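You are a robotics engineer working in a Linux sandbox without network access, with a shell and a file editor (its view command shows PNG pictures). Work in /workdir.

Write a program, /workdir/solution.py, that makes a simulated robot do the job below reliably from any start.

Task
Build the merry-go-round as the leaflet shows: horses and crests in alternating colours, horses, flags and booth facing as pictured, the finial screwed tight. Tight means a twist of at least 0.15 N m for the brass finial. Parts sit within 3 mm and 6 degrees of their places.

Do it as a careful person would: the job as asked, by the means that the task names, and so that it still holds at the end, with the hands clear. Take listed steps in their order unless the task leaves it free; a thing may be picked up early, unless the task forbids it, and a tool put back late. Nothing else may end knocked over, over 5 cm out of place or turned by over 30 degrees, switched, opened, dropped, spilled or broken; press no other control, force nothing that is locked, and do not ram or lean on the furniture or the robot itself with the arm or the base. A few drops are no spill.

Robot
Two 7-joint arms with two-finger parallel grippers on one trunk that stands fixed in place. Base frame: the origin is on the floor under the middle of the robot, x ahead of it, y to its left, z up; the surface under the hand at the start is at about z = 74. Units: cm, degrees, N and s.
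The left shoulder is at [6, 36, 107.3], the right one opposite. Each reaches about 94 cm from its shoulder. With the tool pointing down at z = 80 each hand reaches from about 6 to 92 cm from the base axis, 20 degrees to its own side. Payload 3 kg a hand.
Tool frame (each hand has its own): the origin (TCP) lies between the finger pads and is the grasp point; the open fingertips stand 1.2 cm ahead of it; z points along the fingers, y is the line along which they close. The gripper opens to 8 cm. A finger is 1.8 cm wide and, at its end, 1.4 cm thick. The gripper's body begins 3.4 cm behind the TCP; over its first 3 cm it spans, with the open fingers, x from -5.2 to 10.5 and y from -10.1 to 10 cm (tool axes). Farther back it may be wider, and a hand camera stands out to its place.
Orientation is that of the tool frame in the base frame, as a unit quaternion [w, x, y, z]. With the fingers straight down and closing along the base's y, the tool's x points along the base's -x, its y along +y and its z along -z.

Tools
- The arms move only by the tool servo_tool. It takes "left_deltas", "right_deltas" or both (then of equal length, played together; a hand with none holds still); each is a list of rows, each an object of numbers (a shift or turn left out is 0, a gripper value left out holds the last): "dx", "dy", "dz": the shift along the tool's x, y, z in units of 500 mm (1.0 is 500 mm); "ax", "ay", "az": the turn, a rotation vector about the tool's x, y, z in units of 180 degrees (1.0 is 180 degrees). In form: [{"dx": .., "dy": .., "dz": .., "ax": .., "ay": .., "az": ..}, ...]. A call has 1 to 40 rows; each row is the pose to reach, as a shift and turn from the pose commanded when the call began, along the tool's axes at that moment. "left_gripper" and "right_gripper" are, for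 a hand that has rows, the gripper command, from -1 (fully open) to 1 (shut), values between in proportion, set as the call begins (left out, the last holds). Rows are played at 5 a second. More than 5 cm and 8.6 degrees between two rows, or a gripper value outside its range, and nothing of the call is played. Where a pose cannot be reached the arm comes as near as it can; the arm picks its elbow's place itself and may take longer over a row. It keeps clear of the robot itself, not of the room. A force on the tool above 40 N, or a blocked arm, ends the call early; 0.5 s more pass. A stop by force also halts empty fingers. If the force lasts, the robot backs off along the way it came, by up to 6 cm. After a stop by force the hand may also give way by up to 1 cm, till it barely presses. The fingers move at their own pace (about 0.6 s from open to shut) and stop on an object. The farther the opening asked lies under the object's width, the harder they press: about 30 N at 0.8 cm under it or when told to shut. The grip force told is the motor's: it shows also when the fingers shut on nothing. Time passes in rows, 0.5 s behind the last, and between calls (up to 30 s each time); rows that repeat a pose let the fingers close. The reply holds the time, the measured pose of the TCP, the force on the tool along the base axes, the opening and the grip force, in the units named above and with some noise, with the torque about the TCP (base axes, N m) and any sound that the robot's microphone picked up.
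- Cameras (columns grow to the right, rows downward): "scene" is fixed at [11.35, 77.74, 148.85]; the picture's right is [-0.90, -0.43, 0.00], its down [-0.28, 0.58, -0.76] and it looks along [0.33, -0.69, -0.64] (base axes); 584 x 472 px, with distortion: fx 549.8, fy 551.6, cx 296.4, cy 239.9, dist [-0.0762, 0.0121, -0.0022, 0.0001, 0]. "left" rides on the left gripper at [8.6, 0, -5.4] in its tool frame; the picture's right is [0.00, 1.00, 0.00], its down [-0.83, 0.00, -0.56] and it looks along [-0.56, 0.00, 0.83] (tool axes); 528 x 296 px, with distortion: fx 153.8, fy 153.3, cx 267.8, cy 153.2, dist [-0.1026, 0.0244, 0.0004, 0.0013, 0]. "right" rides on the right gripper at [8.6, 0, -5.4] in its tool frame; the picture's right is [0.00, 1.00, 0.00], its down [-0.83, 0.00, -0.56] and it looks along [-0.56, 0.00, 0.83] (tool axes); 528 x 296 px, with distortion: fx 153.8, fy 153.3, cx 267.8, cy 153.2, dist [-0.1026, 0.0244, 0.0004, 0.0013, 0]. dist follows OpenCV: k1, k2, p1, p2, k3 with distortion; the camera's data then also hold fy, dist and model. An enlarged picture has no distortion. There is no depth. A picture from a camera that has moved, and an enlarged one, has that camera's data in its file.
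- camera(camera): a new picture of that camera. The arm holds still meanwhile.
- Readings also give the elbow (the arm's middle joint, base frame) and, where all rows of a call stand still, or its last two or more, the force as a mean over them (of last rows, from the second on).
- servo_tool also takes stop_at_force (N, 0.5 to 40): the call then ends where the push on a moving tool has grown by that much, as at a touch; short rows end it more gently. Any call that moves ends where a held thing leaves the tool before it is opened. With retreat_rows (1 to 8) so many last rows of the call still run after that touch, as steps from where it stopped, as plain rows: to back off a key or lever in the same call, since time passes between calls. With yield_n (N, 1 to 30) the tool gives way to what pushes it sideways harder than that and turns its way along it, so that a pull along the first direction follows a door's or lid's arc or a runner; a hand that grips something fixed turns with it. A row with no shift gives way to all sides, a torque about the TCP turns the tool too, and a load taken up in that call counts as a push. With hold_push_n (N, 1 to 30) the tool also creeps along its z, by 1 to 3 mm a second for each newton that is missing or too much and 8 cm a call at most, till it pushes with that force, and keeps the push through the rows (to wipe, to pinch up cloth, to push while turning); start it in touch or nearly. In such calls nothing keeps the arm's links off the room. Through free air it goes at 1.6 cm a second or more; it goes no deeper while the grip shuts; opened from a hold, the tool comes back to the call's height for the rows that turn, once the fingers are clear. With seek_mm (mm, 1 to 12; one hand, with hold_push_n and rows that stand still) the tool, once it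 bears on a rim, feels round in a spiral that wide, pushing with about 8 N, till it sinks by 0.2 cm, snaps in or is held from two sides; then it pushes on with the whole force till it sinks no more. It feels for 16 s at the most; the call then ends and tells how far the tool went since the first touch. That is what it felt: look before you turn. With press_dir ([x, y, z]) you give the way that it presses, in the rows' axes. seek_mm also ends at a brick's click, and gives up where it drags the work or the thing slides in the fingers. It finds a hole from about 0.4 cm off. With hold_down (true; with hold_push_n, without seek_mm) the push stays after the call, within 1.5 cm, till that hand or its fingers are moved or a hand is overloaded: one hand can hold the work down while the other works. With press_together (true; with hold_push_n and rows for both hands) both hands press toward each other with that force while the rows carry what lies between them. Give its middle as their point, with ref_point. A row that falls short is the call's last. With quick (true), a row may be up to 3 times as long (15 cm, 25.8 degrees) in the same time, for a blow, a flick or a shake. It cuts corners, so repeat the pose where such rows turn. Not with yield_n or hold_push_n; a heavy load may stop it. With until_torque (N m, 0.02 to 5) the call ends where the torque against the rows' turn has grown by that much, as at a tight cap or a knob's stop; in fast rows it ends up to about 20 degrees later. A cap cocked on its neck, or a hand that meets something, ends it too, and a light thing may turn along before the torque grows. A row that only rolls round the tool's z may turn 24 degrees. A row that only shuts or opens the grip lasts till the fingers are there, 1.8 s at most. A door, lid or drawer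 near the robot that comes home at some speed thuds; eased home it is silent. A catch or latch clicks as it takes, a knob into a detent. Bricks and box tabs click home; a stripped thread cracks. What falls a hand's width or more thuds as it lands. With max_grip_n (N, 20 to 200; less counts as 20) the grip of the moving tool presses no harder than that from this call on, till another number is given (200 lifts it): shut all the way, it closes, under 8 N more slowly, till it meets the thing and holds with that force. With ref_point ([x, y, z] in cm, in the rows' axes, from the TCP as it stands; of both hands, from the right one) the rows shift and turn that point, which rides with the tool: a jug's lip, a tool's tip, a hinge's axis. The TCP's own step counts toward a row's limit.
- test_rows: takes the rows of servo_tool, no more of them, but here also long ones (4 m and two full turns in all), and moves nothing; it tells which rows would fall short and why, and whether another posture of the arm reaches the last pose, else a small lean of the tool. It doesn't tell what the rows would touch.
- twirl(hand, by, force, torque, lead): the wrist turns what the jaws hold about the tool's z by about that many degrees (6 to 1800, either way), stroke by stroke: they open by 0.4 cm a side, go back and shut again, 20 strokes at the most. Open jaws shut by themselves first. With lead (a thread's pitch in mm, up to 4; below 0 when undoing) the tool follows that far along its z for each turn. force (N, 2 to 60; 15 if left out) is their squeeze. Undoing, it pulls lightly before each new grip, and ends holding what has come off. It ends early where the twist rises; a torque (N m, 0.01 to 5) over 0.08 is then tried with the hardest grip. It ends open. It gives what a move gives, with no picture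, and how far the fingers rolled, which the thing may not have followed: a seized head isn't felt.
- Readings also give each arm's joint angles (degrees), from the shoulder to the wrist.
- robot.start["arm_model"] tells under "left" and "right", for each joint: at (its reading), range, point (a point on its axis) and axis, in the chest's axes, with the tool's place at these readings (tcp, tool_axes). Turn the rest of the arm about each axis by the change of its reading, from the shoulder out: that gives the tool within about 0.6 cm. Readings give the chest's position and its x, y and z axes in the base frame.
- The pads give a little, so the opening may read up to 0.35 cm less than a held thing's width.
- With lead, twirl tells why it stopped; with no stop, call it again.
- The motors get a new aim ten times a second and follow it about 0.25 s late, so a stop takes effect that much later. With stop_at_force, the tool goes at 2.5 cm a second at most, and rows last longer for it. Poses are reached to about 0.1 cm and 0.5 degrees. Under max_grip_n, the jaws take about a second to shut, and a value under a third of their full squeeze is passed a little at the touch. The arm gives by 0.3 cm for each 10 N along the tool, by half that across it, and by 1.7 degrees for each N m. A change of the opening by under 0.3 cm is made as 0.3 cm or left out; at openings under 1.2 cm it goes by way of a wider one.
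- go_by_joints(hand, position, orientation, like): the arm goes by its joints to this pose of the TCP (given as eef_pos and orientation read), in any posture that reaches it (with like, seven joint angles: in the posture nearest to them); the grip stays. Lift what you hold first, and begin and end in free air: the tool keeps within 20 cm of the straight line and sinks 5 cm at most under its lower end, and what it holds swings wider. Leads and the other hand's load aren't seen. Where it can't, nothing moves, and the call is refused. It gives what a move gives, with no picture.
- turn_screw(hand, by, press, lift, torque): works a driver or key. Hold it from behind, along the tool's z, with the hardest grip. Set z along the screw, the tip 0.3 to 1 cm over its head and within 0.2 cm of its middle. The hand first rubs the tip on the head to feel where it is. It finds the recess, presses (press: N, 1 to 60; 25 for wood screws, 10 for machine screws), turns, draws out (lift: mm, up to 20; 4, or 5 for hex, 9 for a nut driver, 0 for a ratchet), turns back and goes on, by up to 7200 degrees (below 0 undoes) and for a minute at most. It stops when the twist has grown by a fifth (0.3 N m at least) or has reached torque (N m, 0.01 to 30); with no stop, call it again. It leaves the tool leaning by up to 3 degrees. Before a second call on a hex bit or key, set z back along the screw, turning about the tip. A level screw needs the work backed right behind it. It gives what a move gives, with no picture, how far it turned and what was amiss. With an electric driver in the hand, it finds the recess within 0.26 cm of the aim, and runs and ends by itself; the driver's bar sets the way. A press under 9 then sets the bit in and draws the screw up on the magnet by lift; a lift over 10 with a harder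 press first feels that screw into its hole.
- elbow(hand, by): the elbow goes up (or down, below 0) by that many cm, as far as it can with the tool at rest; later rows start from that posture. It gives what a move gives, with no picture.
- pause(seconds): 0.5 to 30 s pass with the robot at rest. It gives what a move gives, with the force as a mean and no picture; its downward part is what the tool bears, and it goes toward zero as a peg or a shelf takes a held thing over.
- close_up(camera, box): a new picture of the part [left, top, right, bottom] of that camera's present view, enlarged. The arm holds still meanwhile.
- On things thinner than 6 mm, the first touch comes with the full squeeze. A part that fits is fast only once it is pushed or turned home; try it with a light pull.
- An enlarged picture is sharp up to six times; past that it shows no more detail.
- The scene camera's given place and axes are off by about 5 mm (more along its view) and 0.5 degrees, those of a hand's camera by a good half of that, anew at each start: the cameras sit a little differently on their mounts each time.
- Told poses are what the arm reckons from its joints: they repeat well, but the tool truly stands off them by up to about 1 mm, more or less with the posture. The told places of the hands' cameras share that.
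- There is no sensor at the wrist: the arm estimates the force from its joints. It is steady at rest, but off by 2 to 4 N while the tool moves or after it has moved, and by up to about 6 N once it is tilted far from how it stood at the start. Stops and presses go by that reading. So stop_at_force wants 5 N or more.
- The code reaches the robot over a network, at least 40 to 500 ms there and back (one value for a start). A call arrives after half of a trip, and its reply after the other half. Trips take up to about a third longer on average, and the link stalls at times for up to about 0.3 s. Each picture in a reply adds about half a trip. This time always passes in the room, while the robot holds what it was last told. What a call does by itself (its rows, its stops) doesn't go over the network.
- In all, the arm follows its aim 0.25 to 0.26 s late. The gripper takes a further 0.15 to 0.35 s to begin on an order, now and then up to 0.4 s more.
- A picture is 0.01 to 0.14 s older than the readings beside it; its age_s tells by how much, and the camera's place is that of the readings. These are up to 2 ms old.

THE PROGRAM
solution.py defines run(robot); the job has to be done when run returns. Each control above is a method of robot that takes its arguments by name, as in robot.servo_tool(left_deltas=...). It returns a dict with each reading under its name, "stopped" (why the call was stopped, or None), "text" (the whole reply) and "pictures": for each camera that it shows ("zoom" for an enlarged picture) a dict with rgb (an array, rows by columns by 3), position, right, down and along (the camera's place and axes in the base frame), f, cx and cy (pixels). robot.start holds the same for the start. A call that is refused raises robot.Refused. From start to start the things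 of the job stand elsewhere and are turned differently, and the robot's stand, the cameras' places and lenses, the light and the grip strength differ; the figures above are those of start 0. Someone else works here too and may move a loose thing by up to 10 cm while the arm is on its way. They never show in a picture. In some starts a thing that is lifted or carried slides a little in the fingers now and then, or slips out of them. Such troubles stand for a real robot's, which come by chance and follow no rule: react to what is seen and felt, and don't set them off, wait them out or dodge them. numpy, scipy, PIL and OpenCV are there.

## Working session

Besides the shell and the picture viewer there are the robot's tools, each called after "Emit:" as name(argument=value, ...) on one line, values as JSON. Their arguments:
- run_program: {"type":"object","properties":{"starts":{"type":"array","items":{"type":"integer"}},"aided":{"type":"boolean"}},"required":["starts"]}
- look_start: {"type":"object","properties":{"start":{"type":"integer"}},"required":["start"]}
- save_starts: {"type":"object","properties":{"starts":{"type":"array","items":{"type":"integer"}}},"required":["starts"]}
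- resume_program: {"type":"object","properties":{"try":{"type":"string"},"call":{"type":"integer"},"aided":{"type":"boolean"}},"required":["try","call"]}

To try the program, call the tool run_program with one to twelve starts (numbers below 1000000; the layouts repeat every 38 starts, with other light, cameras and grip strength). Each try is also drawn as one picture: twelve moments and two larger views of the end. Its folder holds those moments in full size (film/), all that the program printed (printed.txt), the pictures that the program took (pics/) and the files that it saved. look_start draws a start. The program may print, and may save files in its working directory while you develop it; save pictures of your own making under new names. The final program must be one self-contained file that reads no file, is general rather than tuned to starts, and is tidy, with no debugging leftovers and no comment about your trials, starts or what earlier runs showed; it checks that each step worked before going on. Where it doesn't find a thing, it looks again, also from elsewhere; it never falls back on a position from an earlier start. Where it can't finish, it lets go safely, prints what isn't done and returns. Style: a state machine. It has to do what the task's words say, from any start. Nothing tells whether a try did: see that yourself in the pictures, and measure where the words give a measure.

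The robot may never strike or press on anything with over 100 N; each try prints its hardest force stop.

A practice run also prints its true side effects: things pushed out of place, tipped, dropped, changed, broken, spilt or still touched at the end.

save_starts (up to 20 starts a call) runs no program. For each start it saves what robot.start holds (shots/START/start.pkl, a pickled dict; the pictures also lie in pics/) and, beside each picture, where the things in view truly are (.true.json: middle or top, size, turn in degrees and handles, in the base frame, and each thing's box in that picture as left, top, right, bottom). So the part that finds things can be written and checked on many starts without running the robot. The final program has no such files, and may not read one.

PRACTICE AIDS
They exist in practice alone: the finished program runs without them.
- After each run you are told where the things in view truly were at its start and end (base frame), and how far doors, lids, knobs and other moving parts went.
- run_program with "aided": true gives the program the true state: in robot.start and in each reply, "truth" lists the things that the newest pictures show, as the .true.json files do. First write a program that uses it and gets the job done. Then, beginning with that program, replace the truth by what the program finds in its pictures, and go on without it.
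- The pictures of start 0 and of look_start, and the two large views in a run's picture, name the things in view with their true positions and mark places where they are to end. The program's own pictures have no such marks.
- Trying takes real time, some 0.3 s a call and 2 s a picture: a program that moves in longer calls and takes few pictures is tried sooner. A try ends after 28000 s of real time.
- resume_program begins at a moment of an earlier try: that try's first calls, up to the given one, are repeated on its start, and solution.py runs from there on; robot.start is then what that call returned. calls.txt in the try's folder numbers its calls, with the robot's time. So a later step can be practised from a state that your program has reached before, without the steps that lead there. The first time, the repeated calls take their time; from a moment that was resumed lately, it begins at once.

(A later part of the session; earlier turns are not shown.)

```bash
cd /workdir; ls; ls runs | tail -5; ls runs/038* | head -40; wc -l src/*.py; cat dev/cfg.txt; cat dev/an.sh
```

```text
data
dev
old
pics
runs
shots
solution.py
src
start0
038_start168
038_start172
038_start173
038_start174
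038_start175
runs/038_start154:
calls.txt
film
film.png
fits.pkl
log.txt
pics
printed.txt
solution.py
st
views.pkl

runs/038_start156:
calls.txt
film
film.png
fits.pkl
log.txt
pics
printed.txt
solution.py
st
views.pkl

runs/038_start157:
calls.txt
film
film.png
fits.pkl
log.txt
pics
printed.txt
solution.py
st
views.pkl

runs/038_start160:
calls.txt
film
film.png
    20 src/00_head.py
   230 src/10_geo.py
   263 src/15_parts.py
   311 src/20_fit.py
   239 src/30_arm.py
   326 src/40_world.py
   438 src/50_plan.py
   609 src/60_job.py
  2436 total
{'limit':4500}
#!/bin/bash
# anomalies only: an.sh RUN [width] [lines]
python /workdir/dev/sl.py $1 | grep -v ':$' | sed -E 's/( <cant>){2,}/ <cant>+/g; s/ <INS #[0-9]+ STOP[^>]*>//g; s/(white|brown|blue|teal|upper) //g' | grep -v ':$' | grep -v 'horse.*no route' | cut -c1-${2:-230} | head -${3:-40}
```

```bash
cd /workdir; cat src/00_head.py src/50_plan.py
```

```text
"""Builds the toy merry-go-round of the leaflet with two arms and their hand cameras.

Every part has a small model. Parts are found by colour, and their poses are measured by fitting
the models' edges to enlarged pictures: before each grasp, in the hand over the seat, and again
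once let go. A state machine takes the parts to their seats in the leaflet's order.

Lengths are in cm and angles in degrees. A pose is a 4 x 4 matrix. A part's frame has its origin
in the middle of its underside, with z up and x to the right as one looks at its front.
"""
from contextlib import suppress
from dataclasses import dataclass, field, replace
from enum import Enum, auto
from functools import cached_property, lru_cache
from itertools import islice, product

import cv2
import numpy as np
from scipy.ndimage import gaussian_filter1d, maximum_filter
from scipy.spatial import Delaunay, cKDTree
from scipy.spatial.transform import Rotation


# ---------------------------------------------------------------- planning

class Room:
    """Tells how far a hand, its wrist and its load keep from the things round them."""

    FAR = 3.0

    def __init__(self, world, without=(), margin=0.6):
        things = [thing for thing in world.things if thing.kind is not MAT and thing not in without]
        clouds = [(thing.skin, margin * (thing.kind is LEAFLET)) for thing in things] + [(world.clutter, 0.7)]
        self.points = np.concatenate([cloud for cloud, _ in clouds])
        self.padding = np.concatenate([np.full(len(cloud), padding) for cloud, padding in clouds])
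        self.tree, self.level = cKDTree(self.points), world.level

    def of_balls(self, middles, radius):
        distance, index = self.tree.query(middles, distance_upper_bound=radius + self.FAR)
        gaps = distance - np.r_[self.padding, 0][index]
        return min(gaps.min(), (middles[:, 2] - self.level(middles)).min()) - radius

    def of_hand(self, tool, gap):
        local = carry(inv(tool), self.points)
        close = (np.abs(local - (3, 0, -11)) < np.add((9, 10.5, 13), self.FAR)).all(1)
        local, padding, least = local[close], self.padding[close], self.FAR
        for pose, half, radius in finger_boxes(gap) + PALM + BRACKETS:
            core = np.subtract(half, radius)
            outside = np.abs((local - pose[:3, 3]) @ pose[:3, :3]) - core
            gaps = np.linalg.norm(np.maximum(outside, 0), axis=1) + np.minimum(outside.max(1), 0) - padding
            corners = carry(tool @ pose, CORNERS * core)
            above = (corners[:, 2] - self.level(corners)).min()
            least = min(least, gaps.min(initial=np.inf) - radius, above - radius)
        return least

    def of_wrist(self, chain, joints):
        points = chain.forward(joints)[1]
        return self.of_balls(points[4] + np.outer((0, 0.2, 0.4), points[3] - points[4]), 6.5)

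    def of_both(self, tool, gap, load):
        spare = self.of_hand(tool, gap)
        return spare if load is None else min(spare, self.of_balls(carry(tool @ load.local, load.kind.shape.skin), 0))


CORNERS = grid((-1, 1), (-1, 1), (-1, 1))
HOVER = 6.0


def drawn_back(tool, by):
    return tool @ shift(z=-by)


@dataclass
class Path:
    """Poses of the tool with the arm's joints at each."""
    poses: list
    postures: list
    strain: float = 0.0

    def on_to(self, chain, *stops):
        """This path continued through stops, turning whichever way round suits the wrist; or None."""
        path = self
        for stop in stops:
            if near(path.poses[-1], stop, 0.01, 0.05):
                continue
            options = []
            for long_way in (False, True):
                leg = between(path.poses[-1], stop, 3.5, 7.5, long_way)
                postures = chain.trace(leg, path.postures[-1])
                if postures:
                    strain = chain.strain(postures[-1]) + 0.2 * long_way
                    options.append(Path(path.poses + leg, path.postures + postures, max(path.strain, strain)))
                    if strain < 0.2:
                        break
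            if not options:
                return None
            path = min(options, key=lambda option: option.strain)
        return path


def find_route(world, arm, goal, gap):
    """The lowest way to a pose that keeps clear of everything."""
    room = Room(world, [arm.load])
    ends = [(tool, room.of_both(tool, gap, arm.load)) for tool in (arm.aim, goal)]

    def is_clear(tool, joints):
        wanted = min(1.5, *(spare - 0.2 + 0.05 * apart(tool, end)[0] for end, spare in ends))
        return room.of_both(tool, gap, arm.load) >= wanted and room.of_wrist(arm.chain, joints) > 0

    def ways():
        """Stops on the way: first level ones, and last a slanting way by a point above where the tool aims."""
        detours = product((0, 2, 4, 7, 11, 16, 22), (0, 6), (0, 4, -10))
        for lift, back, ahead in sorted(detours, key=lambda detour: np.abs(detour).sum()):
            first, last = drawn_back(arm.aim, back), drawn_back(goal, back)
            height = max(first[2, 3], last[2, 3]) + lift
            yield first, *(shift(ahead, 0, height - tool[2, 3]) @ tool for tool in (first, last)), last
        for lift, height in product((0, 7), (10, 6, 14)):
            yield raised(arm.aim, lift), raised(drawn_back(goal, -HOVER), height)

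    for stops in ways() if arm.chain.reaches(goal) else ():
        path = Path([arm.aim], [arm.joints]).on_to(arm.chain, *stops, goal)
        if path and all(map(is_clear, path.poses[1:], path.postures[1:])) and arm.can_follow(path.poses):
            return path.poses[1:] + [goal]
    return None


def viewpoint(point, distance, yaw, lean=0.0):
    """The tool's pose for its camera to look at a point from a distance."""
    camera = pointing_down(0, 0, 0, yaw, lean) @ MOUNT
    return shift(*(point - camera[:3, 3] - distance * camera[:3, 2])) @ camera @ inv(MOUNT)


def ball(middle, radius):
    return middle + radius * np.r_[np.eye(3), -np.eye(3)]


@dataclass(eq=False)
class Seat:
    """A place for a kind of part: on the part in another seat, or else in the base frame."""
    kind: Kind
    local: np.ndarray
    base: "Seat" = None
    thing: Thing = None
    entry: float = None
    attempts: int = 0
    pinches: int = 0
    is_new: bool = True      # not yet inspected
    is_off: bool = False     # found to be wrong, and past mending

    def __post_init__(self):
        self.entry = self.kind.entry if self.entry is None else self.entry

    @property
    def pose(self):
        return self.local if self.base is None else self.base.thing.pose @ self.local

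    @property
    def stances(self):
        """The ways in which a part may come to stand here, the right one first."""
        leans = np.outer((1, -1), self.kind.play) if self.kind.holder else ()
        return [self.pose, self.pose @ turn(z=180),
                *(self.pose @ shift(z=0.35) @ turn(*lean) @ shift(z=-0.3) for lean in leans)]

    @property
    def is_askew(self):
        """Whether the part leans or rides high in its socket. A flag cannot lean far in its own."""
        if not (self.thing and self.kind.holder):
            return False
        off = inv(self.pose) @ self.thing.pose
        return norm(off[:3, 3]) > 0.27 or tilt_of(off) > (6 if self.kind is FLAG else 3.5)

    def holds(self, pose, distance=0.25, angle=4.5):
        """Whether a part at this pose is in the seat. In a socket it may still be askew."""
        bounds = (0.45, 12) if self.kind.holder else (distance, angle)
        return any(near(other, self.pose, *bounds) for other in self.kind.alike(pose))

    def vacate(self):
        self.thing.pass_to(None)
        self.thing, self.is_new, self.is_off = None, True, False

    def take(self, thing):
        thing.pose = min(thing.kind.alike(thing.pose), key=lambda pose: apart(pose, self.pose)[1])
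        thing.pass_to(self.base.thing)
        self.thing = thing


def open_seat(kind, place, local):
    """A seat on a bare top, for a thing at a pose in the frame of that place."""
    pose = place @ local
    return Seat(kind, raised(pose, place[2, 3] - kind.shape.lowest(pose)), entry=0.0)


def leaflet_seats(plinth):
    """The seats in the order of the leaflet's steps."""
    platform, column = Seat(PLATFORM, shift(z=2.2), plinth), Seat(COLUMN, shift(z=4.4), plinth)
    deck, canopy = Seat(DECK, shift(z=6.4), column), Seat(CANOPY, standing(0, 0, 6.9, 30), column)
    return [platform, *(Seat(HORSES[k % 2], local, platform) for k, local in enumerate(HORSE_SEATS)),
            column, deck, *(Seat(CRESTS[k % 2], local, deck) for k, local in enumerate(CREST_SEATS)),
            canopy, Seat(FINIAL, shift(z=3.5), canopy),
            Seat(BOOTH, BOOTH_SEAT, plinth), *(Seat(FLAG, local, plinth) for local in FLAG_SEATS)]


# Joint angles of the right arm at rest: with its elbow up, then swung outwards and inwards.
POSTURES = np.array([(-7, -15, -11, 143, -3, 52, -16), (59, -48, -71, 139, -49, 70, 18), (66, -64, -72, 137, -59, 82, 25),
                     (-94, -44, 69, 139, 45, 67, -52), (-101, -58, 72, 138, 56, 78, -60)], float)


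def rest_pose(arm):
    return pointing_down(48, 50 * SIDE[arm.name], 102)


def rest_postures(arm):
    mirror = np.array([-SIDE[arm.name], 1] * 4)[:7]
    return [arm.chain.follow(rest_pose(arm), posture * mirror) for posture in POSTURES]


def is_wound_up(arm):
    return np.abs(arm.joints[[0, 2, 4]]).max() > 80


@dataclass
class Move:
    """One way to bring a thing to a seat. Of the poses in which it looks alike, it is taken in one."""
    thing: Thing
    start: np.ndarray
    grip: Grip
    seat: Seat
    cost: float
    wide: float = None               # the opening on the way in
    arm: Arm = None
    posture: np.ndarray = None       # to be taken first, at rest
    views: list = None               # of the thing where it is picked up
    held: np.ndarray = None          # the thing's pose in the hand
    misses: int = 0
    strokes: int = 0
    slides: int = 0

    @property
    def pick(self):
        return self.start @ self.grip.pose

    @property
    def place(self):
        return self.seat.pose @ self.grip.pose

    @property
    def ajar(self):
        return max(self.grip.width + 0.9, 2.2)


def is_workable(tool):
    """Whether the tool points downwards and closes about level."""
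    return tool[2, 2] < -0.4 and abs(tool[2, 1]) < 0.45


def awkwardness(tool):
    """Grows from zero as the tool turns its camera from the robot's side, or closes on a slope."""
    return abs(wrap(yaw_of(tool) - 180)) / 400 + 4 * abs(tool[2, 1])


class Planner:
    """Chooses the thing, the grip, the arm and its posture for a seat.

    A bold one goes closer to the leaflet, and folds an arm tighter.
    """

    LEAST_ROOM = 0.15

    def __init__(self, world, arms, failed, is_bold):
        self.world, self.arms, self.failed = world, arms, failed
        self.least_stretch = 0.0 if is_bold else 17.5
        self.room_without = lru_cache(None)(lambda *things: Room(world, things, -0.2 if is_bold else 0.6))
        self.postures = lru_cache(None)(rest_postures)
        self.spares = {}

    def spare(self, room, tool, grip, gap, lift=0.0):
        """The least room that the hand has at a pose, on its way back from there, and above it."""
        tool = raised(tool, 0.4 * grip.grazes)
        key = room, gap, (tool + 1e-6).round(2).tobytes()
        if key not in self.spares:
            poses = [drawn_back(tool, by) for by in (0, 1, 2, 4, HOVER)]
            poses += [raised(tool, by) for by in np.arange(lift, 0.5, -1.5)]
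            self.spares[key] = Room.FAR
            for pose in poses:
                if self.spares[key] > 0:
                    self.spares[key] = min(self.spares[key], room.of_hand(pose, gap))
        return self.spares[key]

    def opening(self, room, pick, grip):
        """The room at a pick with the fingers' opening; that is a narrow one only if it leaves more room."""
        wide, narrow = min(grip.width + 2.0, 8.0), max(grip.width + 1.0, 1.5)
        return max((self.spare(room, pick, grip, gap), gap) for gap in (wide, narrow))

    def arms_for(self, *tools):
        """The arms that can work at these poses, without folding too tightly or meeting the other one at its rest."""
        if not all(map(is_workable, tools)):
            return []
        tightest = min(arm.chain.stretch(drawn_back(tool, HOVER)) for arm in self.arms for tool in tools)
        return [arm for arm in self.arms if tightest > self.least_stretch and arm.chain.reaches(*tools)
                and min(SIDE[arm.name] * tool[1, 3] for tool in tools) > -36]

    def picks(self, thing, loose):
        poses = ((start, grip, start @ grip.pose) for start in thing.kind.alike(thing.pose)
                 for grip in thing.kind.grips if loose or not grip.loose)
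        return [(start, grip, pick) for start, grip, pick in poses if self.arms_for(pick)]

    def options(self, things, seats, loose=False, gone=()):
        """The moves that leave room for the hand, cheapest first, each with the cost of its tightness."""
        moves = []
        for thing in things:
            for (start, grip, pick), (seat, cost) in product(self.picks(thing, loose), seats):
                place = seat.pose @ grip.pose
                if self.arms_for(place, pick):
                    looks_outwards = seat.base and seat.local[:2, 3] @ (seat.local @ grip.pose)[:2, 0] < -1
                    cost += grip.cost + awkwardness(pick) + awkwardness(place) + 0.6 * bool(looks_outwards)
                    cost += 0.01 * (pick[0, 3] + norm(pick[:3, 3] - place[:3, 3]))
                    moves.append(Move(thing, start, grip, seat, cost))
        for move in sorted(moves, key=lambda move: move.cost):
            spare, move.wide = self.opening(self.room_without(*gone), move.pick, move.grip)
            if spare > self.LEAST_ROOM:
                room = self.room_without(*gone or [move.thing])
                spare = min(spare, self.spare(room, move.place, move.grip, move.ajar, move.seat.entry + 2.5))
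            if spare > self.LEAST_ROOM:
                yield move, 1.5 * max(0.8 - spare, 0) + 8 * max(0.4 - spare, 0)

    def strain(self, move, chain, path):
        """How hard a move is on an arm that begins with a path; infinite if it cannot make it."""
        strain = 0.0
        for tool, room in ((move.pick, self.room_without()), (move.place, self.room_without(move.thing))):
            path = path.on_to(chain, raised(tool, 10), drawn_back(tool, HOVER), tool)
            if path is None or room.of_wrist(chain, path.postures[-1]) < 0.5:
                return np.inf
            strain += chain.strain(path.postures[-1])
            path = path.on_to(chain, raised(tool, 10))
            if path is None:
                return np.inf
        return strain + path.strain

    def beginnings(self, move):
        """The arms and postures that may begin a move, as (cost, arm, posture)."""
        for arm in self.arms_for(move.pick, move.place):
            if not any(other is arm and near(pick, move.pick, 1, 12) for other, pick in self.failed):
                across = 0.04 * max(-SIDE[arm.name] * (move.pick[1, 3] + move.place[1, 3]), 0)
                yield across + 0.5 * is_wound_up(arm), arm, None
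                for number, posture in enumerate(self.postures(arm)):
                    yield across + 0.4 + 0.1 * number, arm, posture

    def choose(self, things, seats, loose=False):
        chosen, least = None, np.inf
        for move, tightness in islice(self.options(things, seats, loose), 60):
            if move.cost > least - 0.15:
                break
            for cost, arm, posture in sorted(self.beginnings(move), key=lambda beginning: beginning[0]):
                cost += move.cost + tightness
                if cost < least - 0.15:
                    path = Path([arm.aim], [arm.joints]) if posture is None else Path([rest_pose(arm)], [posture])
                    cost += self.strain(move, arm.chain, path)
                    if cost < least:
                        chosen, least = replace(move, arm=arm, posture=posture, cost=cost), cost
        return chosen

    def onward(self, thing, pose, goal):
        """The cost of bringing a thing on from another pose to a seat, if there is one to go to."""
        if goal is None:
            return 0.0
        options = self.options([Thing(thing.kind, pose)], [(goal, 0.0)], gone=[thing])
        return next((move.cost + tightness for move, tightness in options), np.inf)

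    def empty_holders(self, thing, goal):
        """The holders that a thing may go into, its own too if it is turned round."""
        world, kind = self.world, thing.kind
        taken = [world.holder_of(other) for other in world.all_of(*family_of(kind)) if other is not thing]
        seats = [Seat(kind, local, Seat(holder.kind, holder.pose, thing=holder))
                 for holder in world.all_of(kind.holder) if holder not in taken for local in holder.kind.alike(np.eye(4))]
        return [(seat, self.onward(thing, seat.pose, goal)) for seat in seats
                if not any(near(seat.pose, pose, 1, 30) for pose in kind.alike(thing.pose))]

    def free_places(self, thing):
        """Open places on the mats, each in a dozen turns."""
        room, steps = self.room_without(thing), np.arange(-9, 9.1, 3)
        places = np.concatenate([carry(mat.pose, grid(steps, steps, [MAT_HEIGHT])) for mat in self.world.all_of(MAT)])
        free = np.minimum(room.tree.query(places + (0, 0, 3))[0], 12)
        awkward = 0.1 * np.linalg.norm(places - thing.middle, axis=1) + 0.5 * np.maximum(52 - places[:, 0], 0)
        return [standing(*place, yaw) for place in places[np.argsort(awkward - free)[:2]] for yaw in range(0, 360, 30)]

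    def resting_places(self, thing, goal):
        """Where a thing may be stood up to be gripped anew, each with the cost of going on from there."""
        if thing.kind.holder:
            seats = self.empty_holders(thing, goal)
        else:
            tilts, seats = [(0, 0), *(ring(10, 4) if lies(thing.pose) else ())], []
            for upright in self.free_places(thing):
                cost = self.onward(thing, upright, goal)
                seats += [(open_seat(thing.kind, upright, turn(*tilt, 0)), cost + 0.05 * norm(tilt)) for tilt in tilts]
        return [(seat, cost) for seat, cost in seats if cost < np.inf]

    def lying_places(self, thing):
        """Where a thing may be laid down again: best flat, and with its top towards the robot's middle."""
        poses = [(0.0, rest) for rest in thing.kind.rests()[1:] if tilt_of(rest) < 100]
        poses.append((1.0, shift(*-thing.middle) @ thing.pose))
        seats = [(open_seat(thing.kind, place, pose), cost) for place in self.free_places(thing) for cost, pose in poses]
        return [(seat, cost + 2 * seat.pose[:2, 2] @ unit(seat.pose[:2, 3])) for seat, cost in seats
                if not near(seat.pose, thing.pose, 5, 35)]

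    def stretch(self, plinth_pose):
        """How far the arms must stretch to the back of a carousel that stands at a pose."""
        return max(arm.chain.stretch(pointing_down(*plinth_pose[:3, 3] + (7, 0, 20))) for arm in self.arms)

    def is_handy(self, plinth):
        return abs(wrap(yaw_of(plinth.pose) + 90)) < 15 and self.stretch(plinth.pose) < ARM_LENGTH - 3

    def handy_places(self, plinth):
        """Where the plinth may stand between the mats, in easy reach and with its front to the robot."""
        room, seats = self.room_without(plinth), []
        foremost = max((mat.middle[0] - MAT_SIDE / 4 for mat in self.world.all_of(MAT)), default=plinth.middle[0])
        for offset in grid(np.arange(-10, 3, 2), np.arange(-6, 7, 2), (0,)):
            pose = standing(*(plinth.middle + offset), -90) @ shift(*-PLINTH.shape.middle)
            skin = carry(pose, PLINTH.shape.skin)
            spare = room.tree.query(skin)[0].min()
            on_table = plinth.middle[0] + offset[0] >= min(foremost, plinth.middle[0])
            if spare > 0.7 and on_table and np.all(self.world.level(skin) == self.world.table):
                cost = 0.1 * norm(offset) + 0.15 * max(6 - spare, 0) + 0.5 * max(self.stretch(pose) - ARM_LENGTH + 5, 0)
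                seats.append((Seat(PLINTH, pose), cost))
        return seats

    def move_aside(self, thing, goal):
        """A move that stands a thing up better for its seat, or else lays it down where it is easier to take."""
        move = self.choose([thing], self.resting_places(thing, goal), loose=True)
        if move is None and tilt_of(thing.pose) > 10:
            return self.choose([thing], self.lying_places(thing), loose=True)
        return move

    def blocker(self, thing):
        """The small part that must go before the hand has room at a thing, if there is one."""
        others = [other for other in self.world.things
                  if other.kind.tilts and other is not thing and self.world.group(other) == [other]]
        others = sorted(others, key=lambda other: norm(other.middle - thing.middle))[:5]
        for count, last in enumerate([None, *others]):
            room = self.room_without(*others[:count])
            if any(self.opening(room, pick, grip)[0] > 0.3 for _, grip, pick in self.picks(thing, True)):
                return last
        return None

    def make_way(self, thing, seats):
        """A move that takes the blocker of a thing aside, or else early to a socket of its own."""
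        other = self.blocker(thing)
        if other is None:
            return None
        aside = [(seat, cost) for seat, cost in self.resting_places(other, None)
                 if norm(seat.pose[:3, 3] - thing.middle) > 12]
        own = [(seat, 0.0) for seat in seats if seat.kind is other.kind and seat.base.thing and not seat.thing]
        return self.choose([other], aside) or self.choose([other], own if other.kind.holder and not other.carrier else [])

    def move_to(self, seat, things):
        """A move straight to the seat, or else one that brings a thing nearer to that."""
        move = self.choose(things, [(seat, 0.0)])
        for thing in things:
            move = move or self.move_aside(thing, seat)
        return move
```

```bash
cd /workdir; cat runs/038_start154/printed.txt | head -20; head -50 runs/038_start154/log.txt | cut -c1-250
```

```text
Not done: platform, white horse, brown horse, white horse, brown horse, white horse, brown horse, column, upper deck, blue crest, teal crest, blue crest, teal crest, blue crest, teal crest, canopy, finial, booth, flag, flag
seated 0 attempts 110000000000000000000 pinches 00000000000000000000 calls 167 real 381 cpu 53 MB 292
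FIND_PLINTH call 0 real 0
  gather plinth 1/1 1s
       plinth [71.12  4.23 76.9 ] yaw -117 tilt 0 
CALIBRATE call 0 real 1
  #2 servo_tool r rows 15 t 6 pos [ 47.99 -50.07 101.99] F [-0.6  1.2 -0.7] Tz 0.11 gap 7.99 gf 0.1 J [ -7 -14 -12 142  -4  52 -16]  
  #4 servo_tool l rows 15 t 10 pos [68.32  0.22 91.15] F [-0.6 -0.1 -0.5] Tz 0.15 gap 5.02 gf 0.0 J [28 40  3 84 -2 56 86]  
  #7 servo_tool l rows 11 t 15 pos [66.3   5.1  91.18] F [-0.9 -0.2 -0.8] Tz 0.13 gap 5.02 gf 0.0 J [ 15  33  14  96 -10  52  23]  
  #10 servo_tool l rows 12 t 19 pos [70.73  9.12 91.21] F [ 0.  -1.6 -1.7] Tz 0.00 gap 5.02 gf 0.1 J [  2  39  25  89 -19  56 -52]  
  mount [-0.27 -0.12  0.21 -0.08 -0.16 -0.  ] e 0.88 p 0.99
  #14 servo_tool l rows 21 t 27 pos [ 47.92  49.99 102.  ] F [-0.5 -1.4 -1.4] Tz 0.07 gap 5.02 gf 0.1 J [-28 -15   9 143   3  52 -21]  
  #16 servo_tool r rows 25 t 34 pos [68.13  8.01 91.22] F [-0.4 -1.4  0.3] Tz 0.16 gap 5.02 gf 0.0 J [29 50 10 68 -8 64 94]  
  #19 servo_tool r rows 11 t 38 pos [66.19  3.11 91.21] F [ 2.  -0.5 -0.9] Tz 0.04 gap 5.02 gf 0.1 J [ 17  41  20  84 -16  57  32]  
  #22 servo_tool r rows 12 t 43 pos [70.56 -0.85 91.17] F [-0.6  1.8 -0.5] Tz 0.08 gap 5.02 gf 0.0 J [  6  48  32  77 -27  62 -43]  
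  mount [ 0.04 -0.1   0.1   0.17  0.06 -0.09] e 0.86 p 0.98
SURVEY call 24 real 26
  #26 servo_tool r rows 17 t 50 pos [ 58.92 -39.12  97.2 ] F [ 1.7 -0.9 -0.9] Tz 0.02 gap 7.99 gf 0.1 J [-37   2  32 134  11  39 -63]  
  #30 servo_tool r rows 11 t 55 pos [ 49.7  -25.99  97.35] F [ 0.1 -1.1 -0.4] Tz 0.15 gap 7.99 gf 0.2 J [-33 -20  50 153  24  28  -3]  
  #34 servo_tool r rows 11 t 60 pos [ 58.91 -12.89  97.27] F [-0.5 -2.7 -1.2] Tz 0.07 gap 7.99 gf 0.1 J [-90 -26 112 121  20  48  62]  
  #38 servo_tool r rows 13 t 66 pos [ 65.84 -26.05  94.54] F [-0.5 -0.2  0.2] Tz -0.03 gap 7.99 gf 0.1 J [-131  -33  133  101   26   70   -8]  
  #42 servo_tool r rows 15 t 73 pos [ 47.95 -49.98 101.99] F [-0.4  0.3  0.2] Tz -0.15 gap 7.99 gf 0.1 J [-138   28  122  141  -28   57    3]  
  #43 go_by_joints r rows 0 t 78 pos [ 48.   -50.01 101.95] F [ 0.2 -0.5 -0.1] Tz 0.09 gap 7.99 gf 0.1 J [ -8 -14 -10 142  -3  52 -16]  
  #45 servo_tool l rows 13 t 82 pos [58.99 47.11 97.22] F [-1.5 -1.6 -2.1] Tz 0.17 gap 7.99 gf 0.1 J [-20   4   7 130  13  42 -73]  
  #49 servo_tool l rows 11 t 87 pos [49.73 34.03 97.33] F [-0.7 -0.2 -1.5] Tz 0.08 gap 7.99 gf 0.1 J [-17 -16  22 156  11  26  -5]  
  #53 servo_tool l rows 11 t 92 pos [58.97 20.94 97.2 ] F [-2.6  1.1 -0.3] Tz -0.02 gap 7.99 gf 0.0 J [-22   8  41 127 -21  45  82]  
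  #57 servo_tool l rows 13 t 98 pos [65.8  33.99 94.52] F [-1.2 -2.1 -0.6] Tz 0.07 gap 7.99 gf 0.1 J [-36  30  43 104 -20  68  16]  
    fit leaflet     v[47, 51, 55, 59, 28, 32, 36, 40] s3.00 e 0.95 p 0.73 n  737 d [ 4.05 -1.99 -0.1   0.11 -0.05  5.39]   0.8s
  gather mat 1/1 2s
       mat [73.82 36.99 74.6 ] yaw -0 tilt 0 
  gather platform 1/1 1s
       platform [84.69 50.65 75.83] yaw 13 tilt 0 
  gather canopy 1/1 1s
       canopy [59.03 28.55 76.21] yaw -16 tilt 7 
  gather white horse 6/6 10s
       white horse [80.73 28.44 78.53] yaw -89 tilt 0 
       white horse [68.26 47.46 78.6 ] yaw -90 tilt 0 
       white horse [85.32 28.43 78.56] yaw -89 tilt 0 
       brown horse [63.05 40.46 78.61] yaw -90 tilt 0 
       brown horse [76.12 28.44 78.54] yaw -89 tilt 0 
       brown horse [63.06 47.44 78.62] yaw -90 tilt 0 
  gather mat 1/1 1s
       mat [ 72.26 -24.96  74.45] yaw -1 tilt 0 
  gather upper deck 1/1 3s
       upper deck [ 77.75 -30.22  75.47] yaw 29 tilt 0 
  gather column 1/1 2s
       column [ 60.68 -22.71  80.2 ] yaw -139 tilt 0 
  gather blue crest 6/6 5s
       blue crest [ 75.03 -15.16  76.21] yaw 89 tilt 1 
       blue crest [ 79.64 -15.25  76.22] yaw -91 tilt 0 
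       blue crest [ 61.16 -14.89  76.21] yaw -91 tilt 0 
       teal crest [ 84.27 -15.33  76.22] yaw 89 tilt 0 
```

View /workdir/runs/038_start154/film.png

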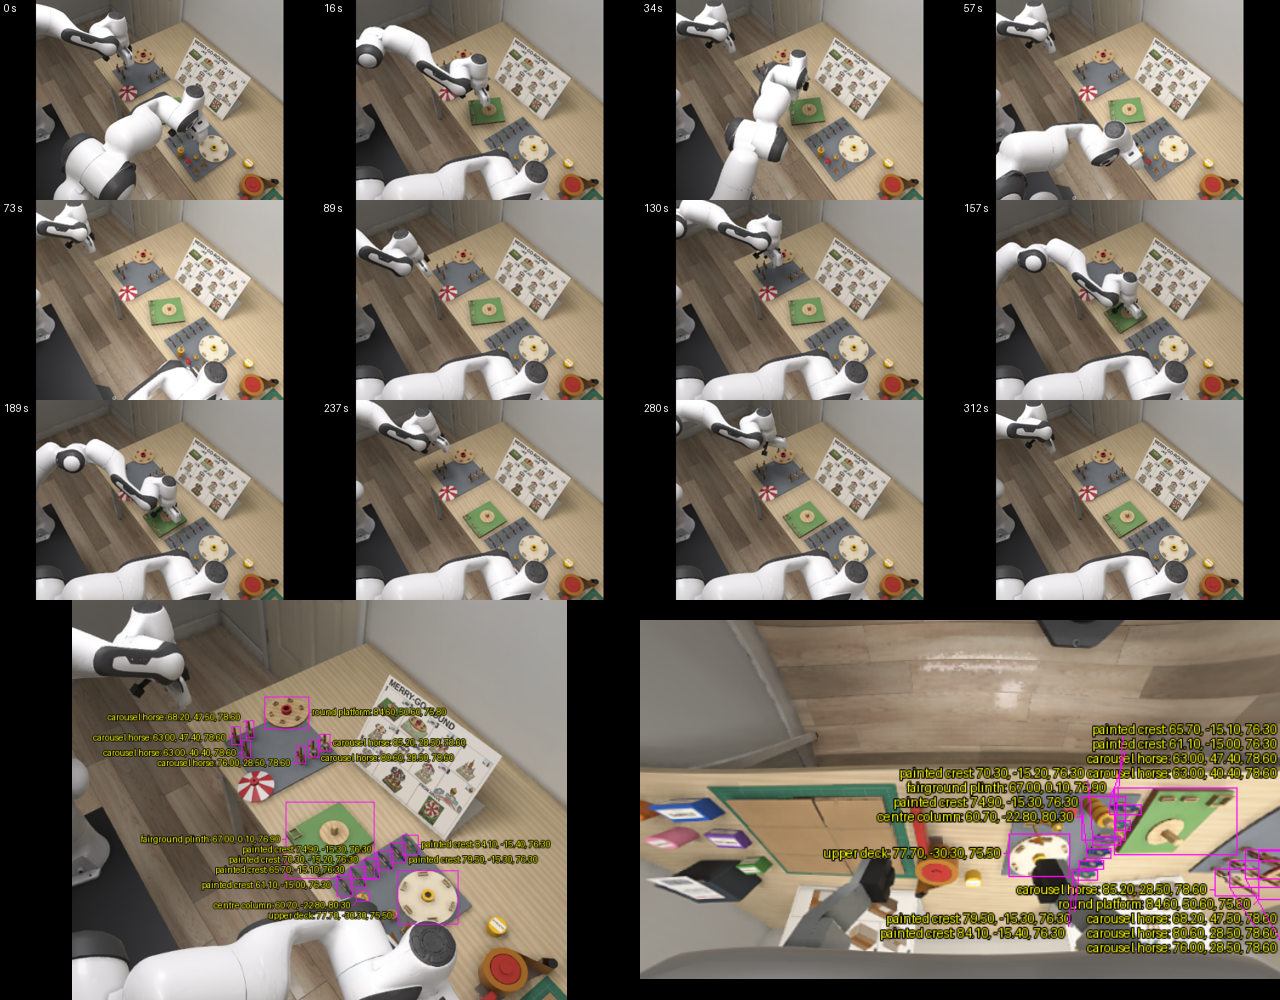

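```bash
cd /workdir; tail -n +51 runs/038_start154/log.txt | grep -v '^  #' | cut -c1-200 | head -90; cat dev/st.py; cat dev/r1.py
```

```text
       teal crest [ 70.41 -15.06  76.21] yaw 89 tilt 1 
       teal crest [ 65.78 -14.96  76.22] yaw 89 tilt 0 
  gather flag 2/2 2s
       flag [ 66.08 -35.44  78.18] yaw -90 tilt 1 
       flag [ 61.06 -35.36  78.21] yaw -90 tilt 0 
  gather booth 1/1 1s
       booth [ 60.87 -28.91  77.07] yaw -91 tilt 0 
  gather finial 1/1 1s
       finial [ 66.21 -29.02  76.25] yaw 177 tilt 0 
PLAN call 59 real 221
APPROACH call 59 real 244 plinth left REST at [70.91  4.03 76.85] yaws -27 0 leans 0 0 cost 4.14 None
    fit plinth      v[62] s0.60 e 0.91 p 0.98 n  693 d [0.04 0.03 0.04 0.   0.05 0.02]   0.1s
GRASP call 62 real 254
    fit plinth      v[64] s0.20 e 0.83 p 0.98 n  813 d [-0.01 -0.01  0.04  0.01 -0.07  0.03]   0.1s
LIFT call 65 real 258
    fit plinth      v[68] s0.08 e 0.86 p 0.99 n  799 d [ 0.01  0.01  0.02 -0.09 -0.08  0.07]   0.1s
CARRY call 68 real 263
ALIGN call 70 real 266
    fit plinth      v[71] s0.08 e 0.85 p 0.99 n  801 d [ 0.01  0.01  0.02  0.03 -0.17 -0.4 ]   0.1s
    fit plinth      v[73] s0.08 e 0.85 p 0.99 n  801 d [ 0.01  0.01  0.02  0.03 -0.07  0.08]   0.1s
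INSERT call 74 real 272
RELEASE call 75 real 273
CHECK call 77 real 275
    fit plinth      v[78] s0.60 e 0.90 p 0.98 n  811 d [-0.02  0.03  0.01  0.1   0.02 -0.07]   0.1s
PLAN call 78 real 276
APPROACH call 78 real 292 plinth left REST at [68.98  2.09 76.93] yaws 0 0 leans 0 0 cost 3.06 None
    fit plinth      v[81] s0.60 e 0.91 p 0.98 n  704 d [ 0.01  0.01 -0.01 -0.04 -0.02 -0.01]   0.1s
GRASP call 81 real 295
    fit plinth      v[83] s0.20 e 0.84 p 0.98 n  789 d [-0.04 -0.02 -0.02  0.05 -0.05  0.02]   0.1s
LIFT call 84 real 299
    fit plinth      v[87] s0.08 e 0.85 p 0.99 n  796 d [-0.    0.01 -0.02 -0.06  0.18  0.07]   0.1s
CARRY call 87 real 303
ALIGN call 89 real 305
    fit plinth      v[90] s0.08 e 0.85 p 0.99 n  793 d [-0.    0.01 -0.03 -0.06  0.09  0.12]   0.1s
    fit plinth      v[92] s0.08 e 0.85 p 0.99 n  793 d [-0.    0.01 -0.03  0.    0.08  0.12]   0.1s
INSERT call 93 real 309
RELEASE call 94 real 310
CHECK call 96 real 313
    fit plinth      v[97] s0.60 e 0.88 p 0.98 n  825 d [-0.   -0.    0.    0.08  0.1   0.07]   0.2s
PLAN call 97 real 314
SEARCH call 97 real 315
  NO ROUTE left [80.82 51.89 94.56] yaw -18 tilt 12
    fit platform    v[100, 101, 104, 105, 108, 109, 112, 113] s0.60 e 0.82 p 0.92 n 2532 d [-0.02  0.04 -0.03 -0.01  0.07  0.05]   0.4s
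  gather platform 0/0 0s
  gather platform 0/0 0s
PLAN call 113 real 328
SEARCH call 113 real 329
  NO ROUTE left [80.76 49.59 94.56] yaw 16 tilt 12
  NO ROUTE left [89.24 41.23 96.57] yaw 116 tilt 0
  NO ROUTE left [83.61 61.15 96.57] yaw -84 tilt 0
  NO ROUTE left [82.62 47.68 96.63] yaw 56 tilt 15
  NO ROUTE left [81.35 52.18 96.63] yaw -24 tilt 15
  NO ROUTE left [90.6  56.78 97.4 ] yaw -134 tilt 5
    fit platform    v[116, 117, 120, 121, 124, 125] s0.60 e 0.81 p 0.93 n 1849 d [ 0.   -0.03  0.01 -0.04  0.1  -0.03]   0.2s
  gather platform 0/0 0s
  gather platform 0/0 0s
PLAN call 125 real 341
SEARCH call 125 real 342
  NO ROUTE left [80.78 49.49 94.56] yaw 17 tilt 12
  NO ROUTE left [89.39 41.26 96.57] yaw 117 tilt 0
  NO ROUTE left [83.45 61.1  96.57] yaw -83 tilt 0
  NO ROUTE left [82.67 47.62 96.63] yaw 57 tilt 15
  NO ROUTE left [81.33 52.1  96.63] yaw -23 tilt 15
  NO ROUTE left [90.51 56.84 97.4 ] yaw -133 tilt 5
    fit platform    v[128, 129, 132, 133, 136, 137] s0.60 e 0.80 p 0.95 n 1853 d [-0.03 -0.05  0.03 -0.04 -0.01  0.04]   0.2s
  gather platform 0/0 0s
  gather platform 0/0 0s
PLAN call 137 real 352
SEARCH call 137 real 353
  NO ROUTE left [80.67 51.45 94.56] yaw -12 tilt 12
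    fit platform    v[140, 141, 144, 145, 148, 149, 152, 153] s0.60 e 0.82 p 0.94 n 2629 d [ 0.01  0.07 -0.05  0.    0.03 -0.08]   0.3s
  gather platform 0/0 0s
  gather platform 0/0 0s
PLAN call 153 real 366
SEARCH call 153 real 367
  NO ROUTE left [80.62 50.24 94.56] yaw 6 tilt 12
  NO ROUTE left [87.58 40.58 96.57] yaw 106 tilt 0
  NO ROUTE left [85.37 61.16 96.57] yaw -94 tilt 0
  NO ROUTE left [82.14 48.05 96.63] yaw 46 tilt 15
  NO ROUTE left [81.64 52.7  96.63] yaw -34 tilt 15
  NO ROUTE left [91.52 55.68 97.4 ] yaw -144 tilt 5
    fit platform    v[156, 157, 160, 161, 164, 165] s0.60 e 0.82 p 0.93 n 1885 d [ 0.02 -0.03  0.06  0.06  0.    0.07]   0.3s
  gather platform 0/0 0s
  gather platform 0/0 0s
PLAN call 165 real 379
FINISH call 165 real 379
import sys; sys.path.insert(0,'/workdir/dev')
import lib; from vf import *
def loadstate(r,n):
    path=glob.glob(rdir(r)+'/st/%04d_*.pkl'%n)[0]
    class U(pickle.Unpickler):
        def persistent_load(s,p): return {'k':lambda:KINDS[p[1]],'r':lambda:None,'s':lambda:State[p[1]],'c':lambda:getattr(lib,p[1])}[p[0]]()
    job=U(open(path,'rb')).load()[0]
    for a in job.arms.values():
        a.__dict__.setdefault("load",None)
        tool,points,_=a.chain.forward(a.chain.at); a.chain.shoulder,a.chain.wrist=points[1],carry(inv(tool),points[4])
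    return job
def why(job,room,tool,gap):
    out=[]
    for t in job.world.things+['clutter']:
        w=World(job.world.table); w.things=job.world.all_of(MAT)
        if t=='clutter': w.clutter=job.world.clutter
        else: w.things=w.things+[t]
        try: c=Room(w).of_hand(tool,gap)
        except Exception: continue
        if c<0.6: out.append((t if t=='clutter' else t.kind.name,round(c,2)))
    return out
def show(m,t):
    if m is None: return 'NONE %.0fs'%(time.time()-t)
    return '%s %s%s y%.0f>%.0f l%.0f>%.0f c%.1f %.0fs'%(m.thing.kind.name,m.arm.name[0],'' if m.posture is None else '@%d'%m.posture[0],wrap(yaw_of(m.pick)-180),wrap(yaw_of(m.place)-180),180-tilt_of(m.pick),180-tilt_of(m.place),m.cost,time.time()-t)
def goto(job,m):
    a=m.arm
    if m.posture is not None: a.aim=rest_pose(a); j=m.posture
    else: j=a.joints
    p=Path([a.aim],[j]).on_to(a.chain,raised(m.pick,10),m.pick,raised(m.pick,10),raised(m.place,10),m.place,drawn_back(m.place,6))
    for o in job.arms.values():
        o.aim=rest_pose(o); o.readings[o.name+'_joint angles']=rest_postures(o)[0]
    if p: a.aim=p.poses[-1]; a.readings[a.name+'_joint angles']=p.postures[-1]
def land(W,th,pose):
    k=th.kind; mid=carry(pose,k.shape.middle); t=tilt_of(pose)
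    if t<20: return standing(*pose[:2,3],W.level(pose[:3,3]),yaw_of(pose))
    if k.holder and abs(pose[2,1])<0.99:
        f=pose[:3,1]*(np.sign(pose[2,1]) or 1); ax=np.cross(f,(0,0,1)); pose=shift(*mid)@turn(*(unit(ax)*np.degrees(np.arccos(f[2]))))@shift(*-mid)@pose
    return raised(pose,float(W.level(mid))-k.shape.lowest(pose))
def dryrun(job,quiet=False,upto=99):
    W=job.world; out=[]; job.is_tight=True; job.failed=[]; fails=0
    for n in range(60):
        seat=job.next_seat()
        if seat is None or job.seats.index(seat)>=upto: break
        if not job.free(seat.kind): W.add(seat.kind,seat.pose); out.append('unseen '+seat.kind.name); continue
        t=time.time(); seat.attempts+=1; m=next(filter(None,job.moves_for(seat)),None)
        if not quiet or m is None or (m.seat is not seat and m.thing.kind is not PLINTH) or m.cost>5 or time.time()-t>10: out.append(('' if m is None or m.seat is seat else 'SEAT ' if m.seat in job.seats else 'REST%d '%tilt_of(m.seat.pose))+(seat.kind.name+' ' if m is None else '')+show(m,t))
        if m is None: seat.attempts+=2
        if m is None and seat.attempts>5 or seat.attempts>9: job.free(seat.kind)[-1].pose=seat.pose; out.append('GIVEUP')
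        if m is None: continue
        for o in job.seats:
            if o.thing is m.thing: o.vacate()
        goto(job,m); m.thing.pose=m.seat.pose if m.seat.base or m.thing.kind is PLINTH else land(W,m.thing,m.seat.pose)
    return out
from st import *
from p4 import desc
import os
def explain(job,th,margin=0.6):
    P=Planner(job.world,job.arms.values(),[],margin)
    print(th.kind.name,th.middle,'yaw %.0f tilt %.0f'%(yaw_of(th.pose),tilt_of(th.pose)),'near',[(t.kind.name,(t.middle-th.middle).round().astype(int).tolist()) for t in job.world.things if t is not th and norm(t.middle-th.middle)<20 and (t.kind.grips or t.kind is MAT)][:6])
    rows={}
    for st in th.kind.alike(th.pose):
      for g in th.kind.grips:
        p=st@g.pose
        if not is_workable(p): continue
        r=[a.name[0] for a in job.arms.values() if a.chain.reaches(p)]
        s,gap=P.opening(P.room_without(),p,g)
        k=(desc(p),g.width,round(p[2,1],1))
        if k not in rows or s>rows[k][0]: rows[k]=(round(s,2),k,''.join(r),why(job,None,p,gap)[-2:] if s<0.15 else '')
    for r in sorted(rows.values(),reverse=True)[:10]: print('  ',r)
def first(r):
    d=rdir(r); f=sorted(glob.glob(d+'/st/*_PLAN.pkl'))[0]; job=loadstate(r,int(os.path.basename(f)[:4]))
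    for s,l in zip(job.seats[-3:],(BOOTH_SEAT,*FLAG_SEATS)): s.local=l
    for th in job.world.all_of(FINIAL):
        fix={'030_start36':((57.94,-8.37),-150),'030_start63':((41.3,-32.75),-20)}.get(r)
        if fix: th.pose=standing(*fix[0],job.world.table,fix[1])@FINIAL.rests()[2]
    return job
if __name__=='__main__':
    job=first(sys.argv[1]); dryrun(job,True,16); print('plinth',job.plinth.thing.middle,yaw_of(job.plinth.thing.pose)); explain(job,job.world.all_of(FINIAL)[0])
```

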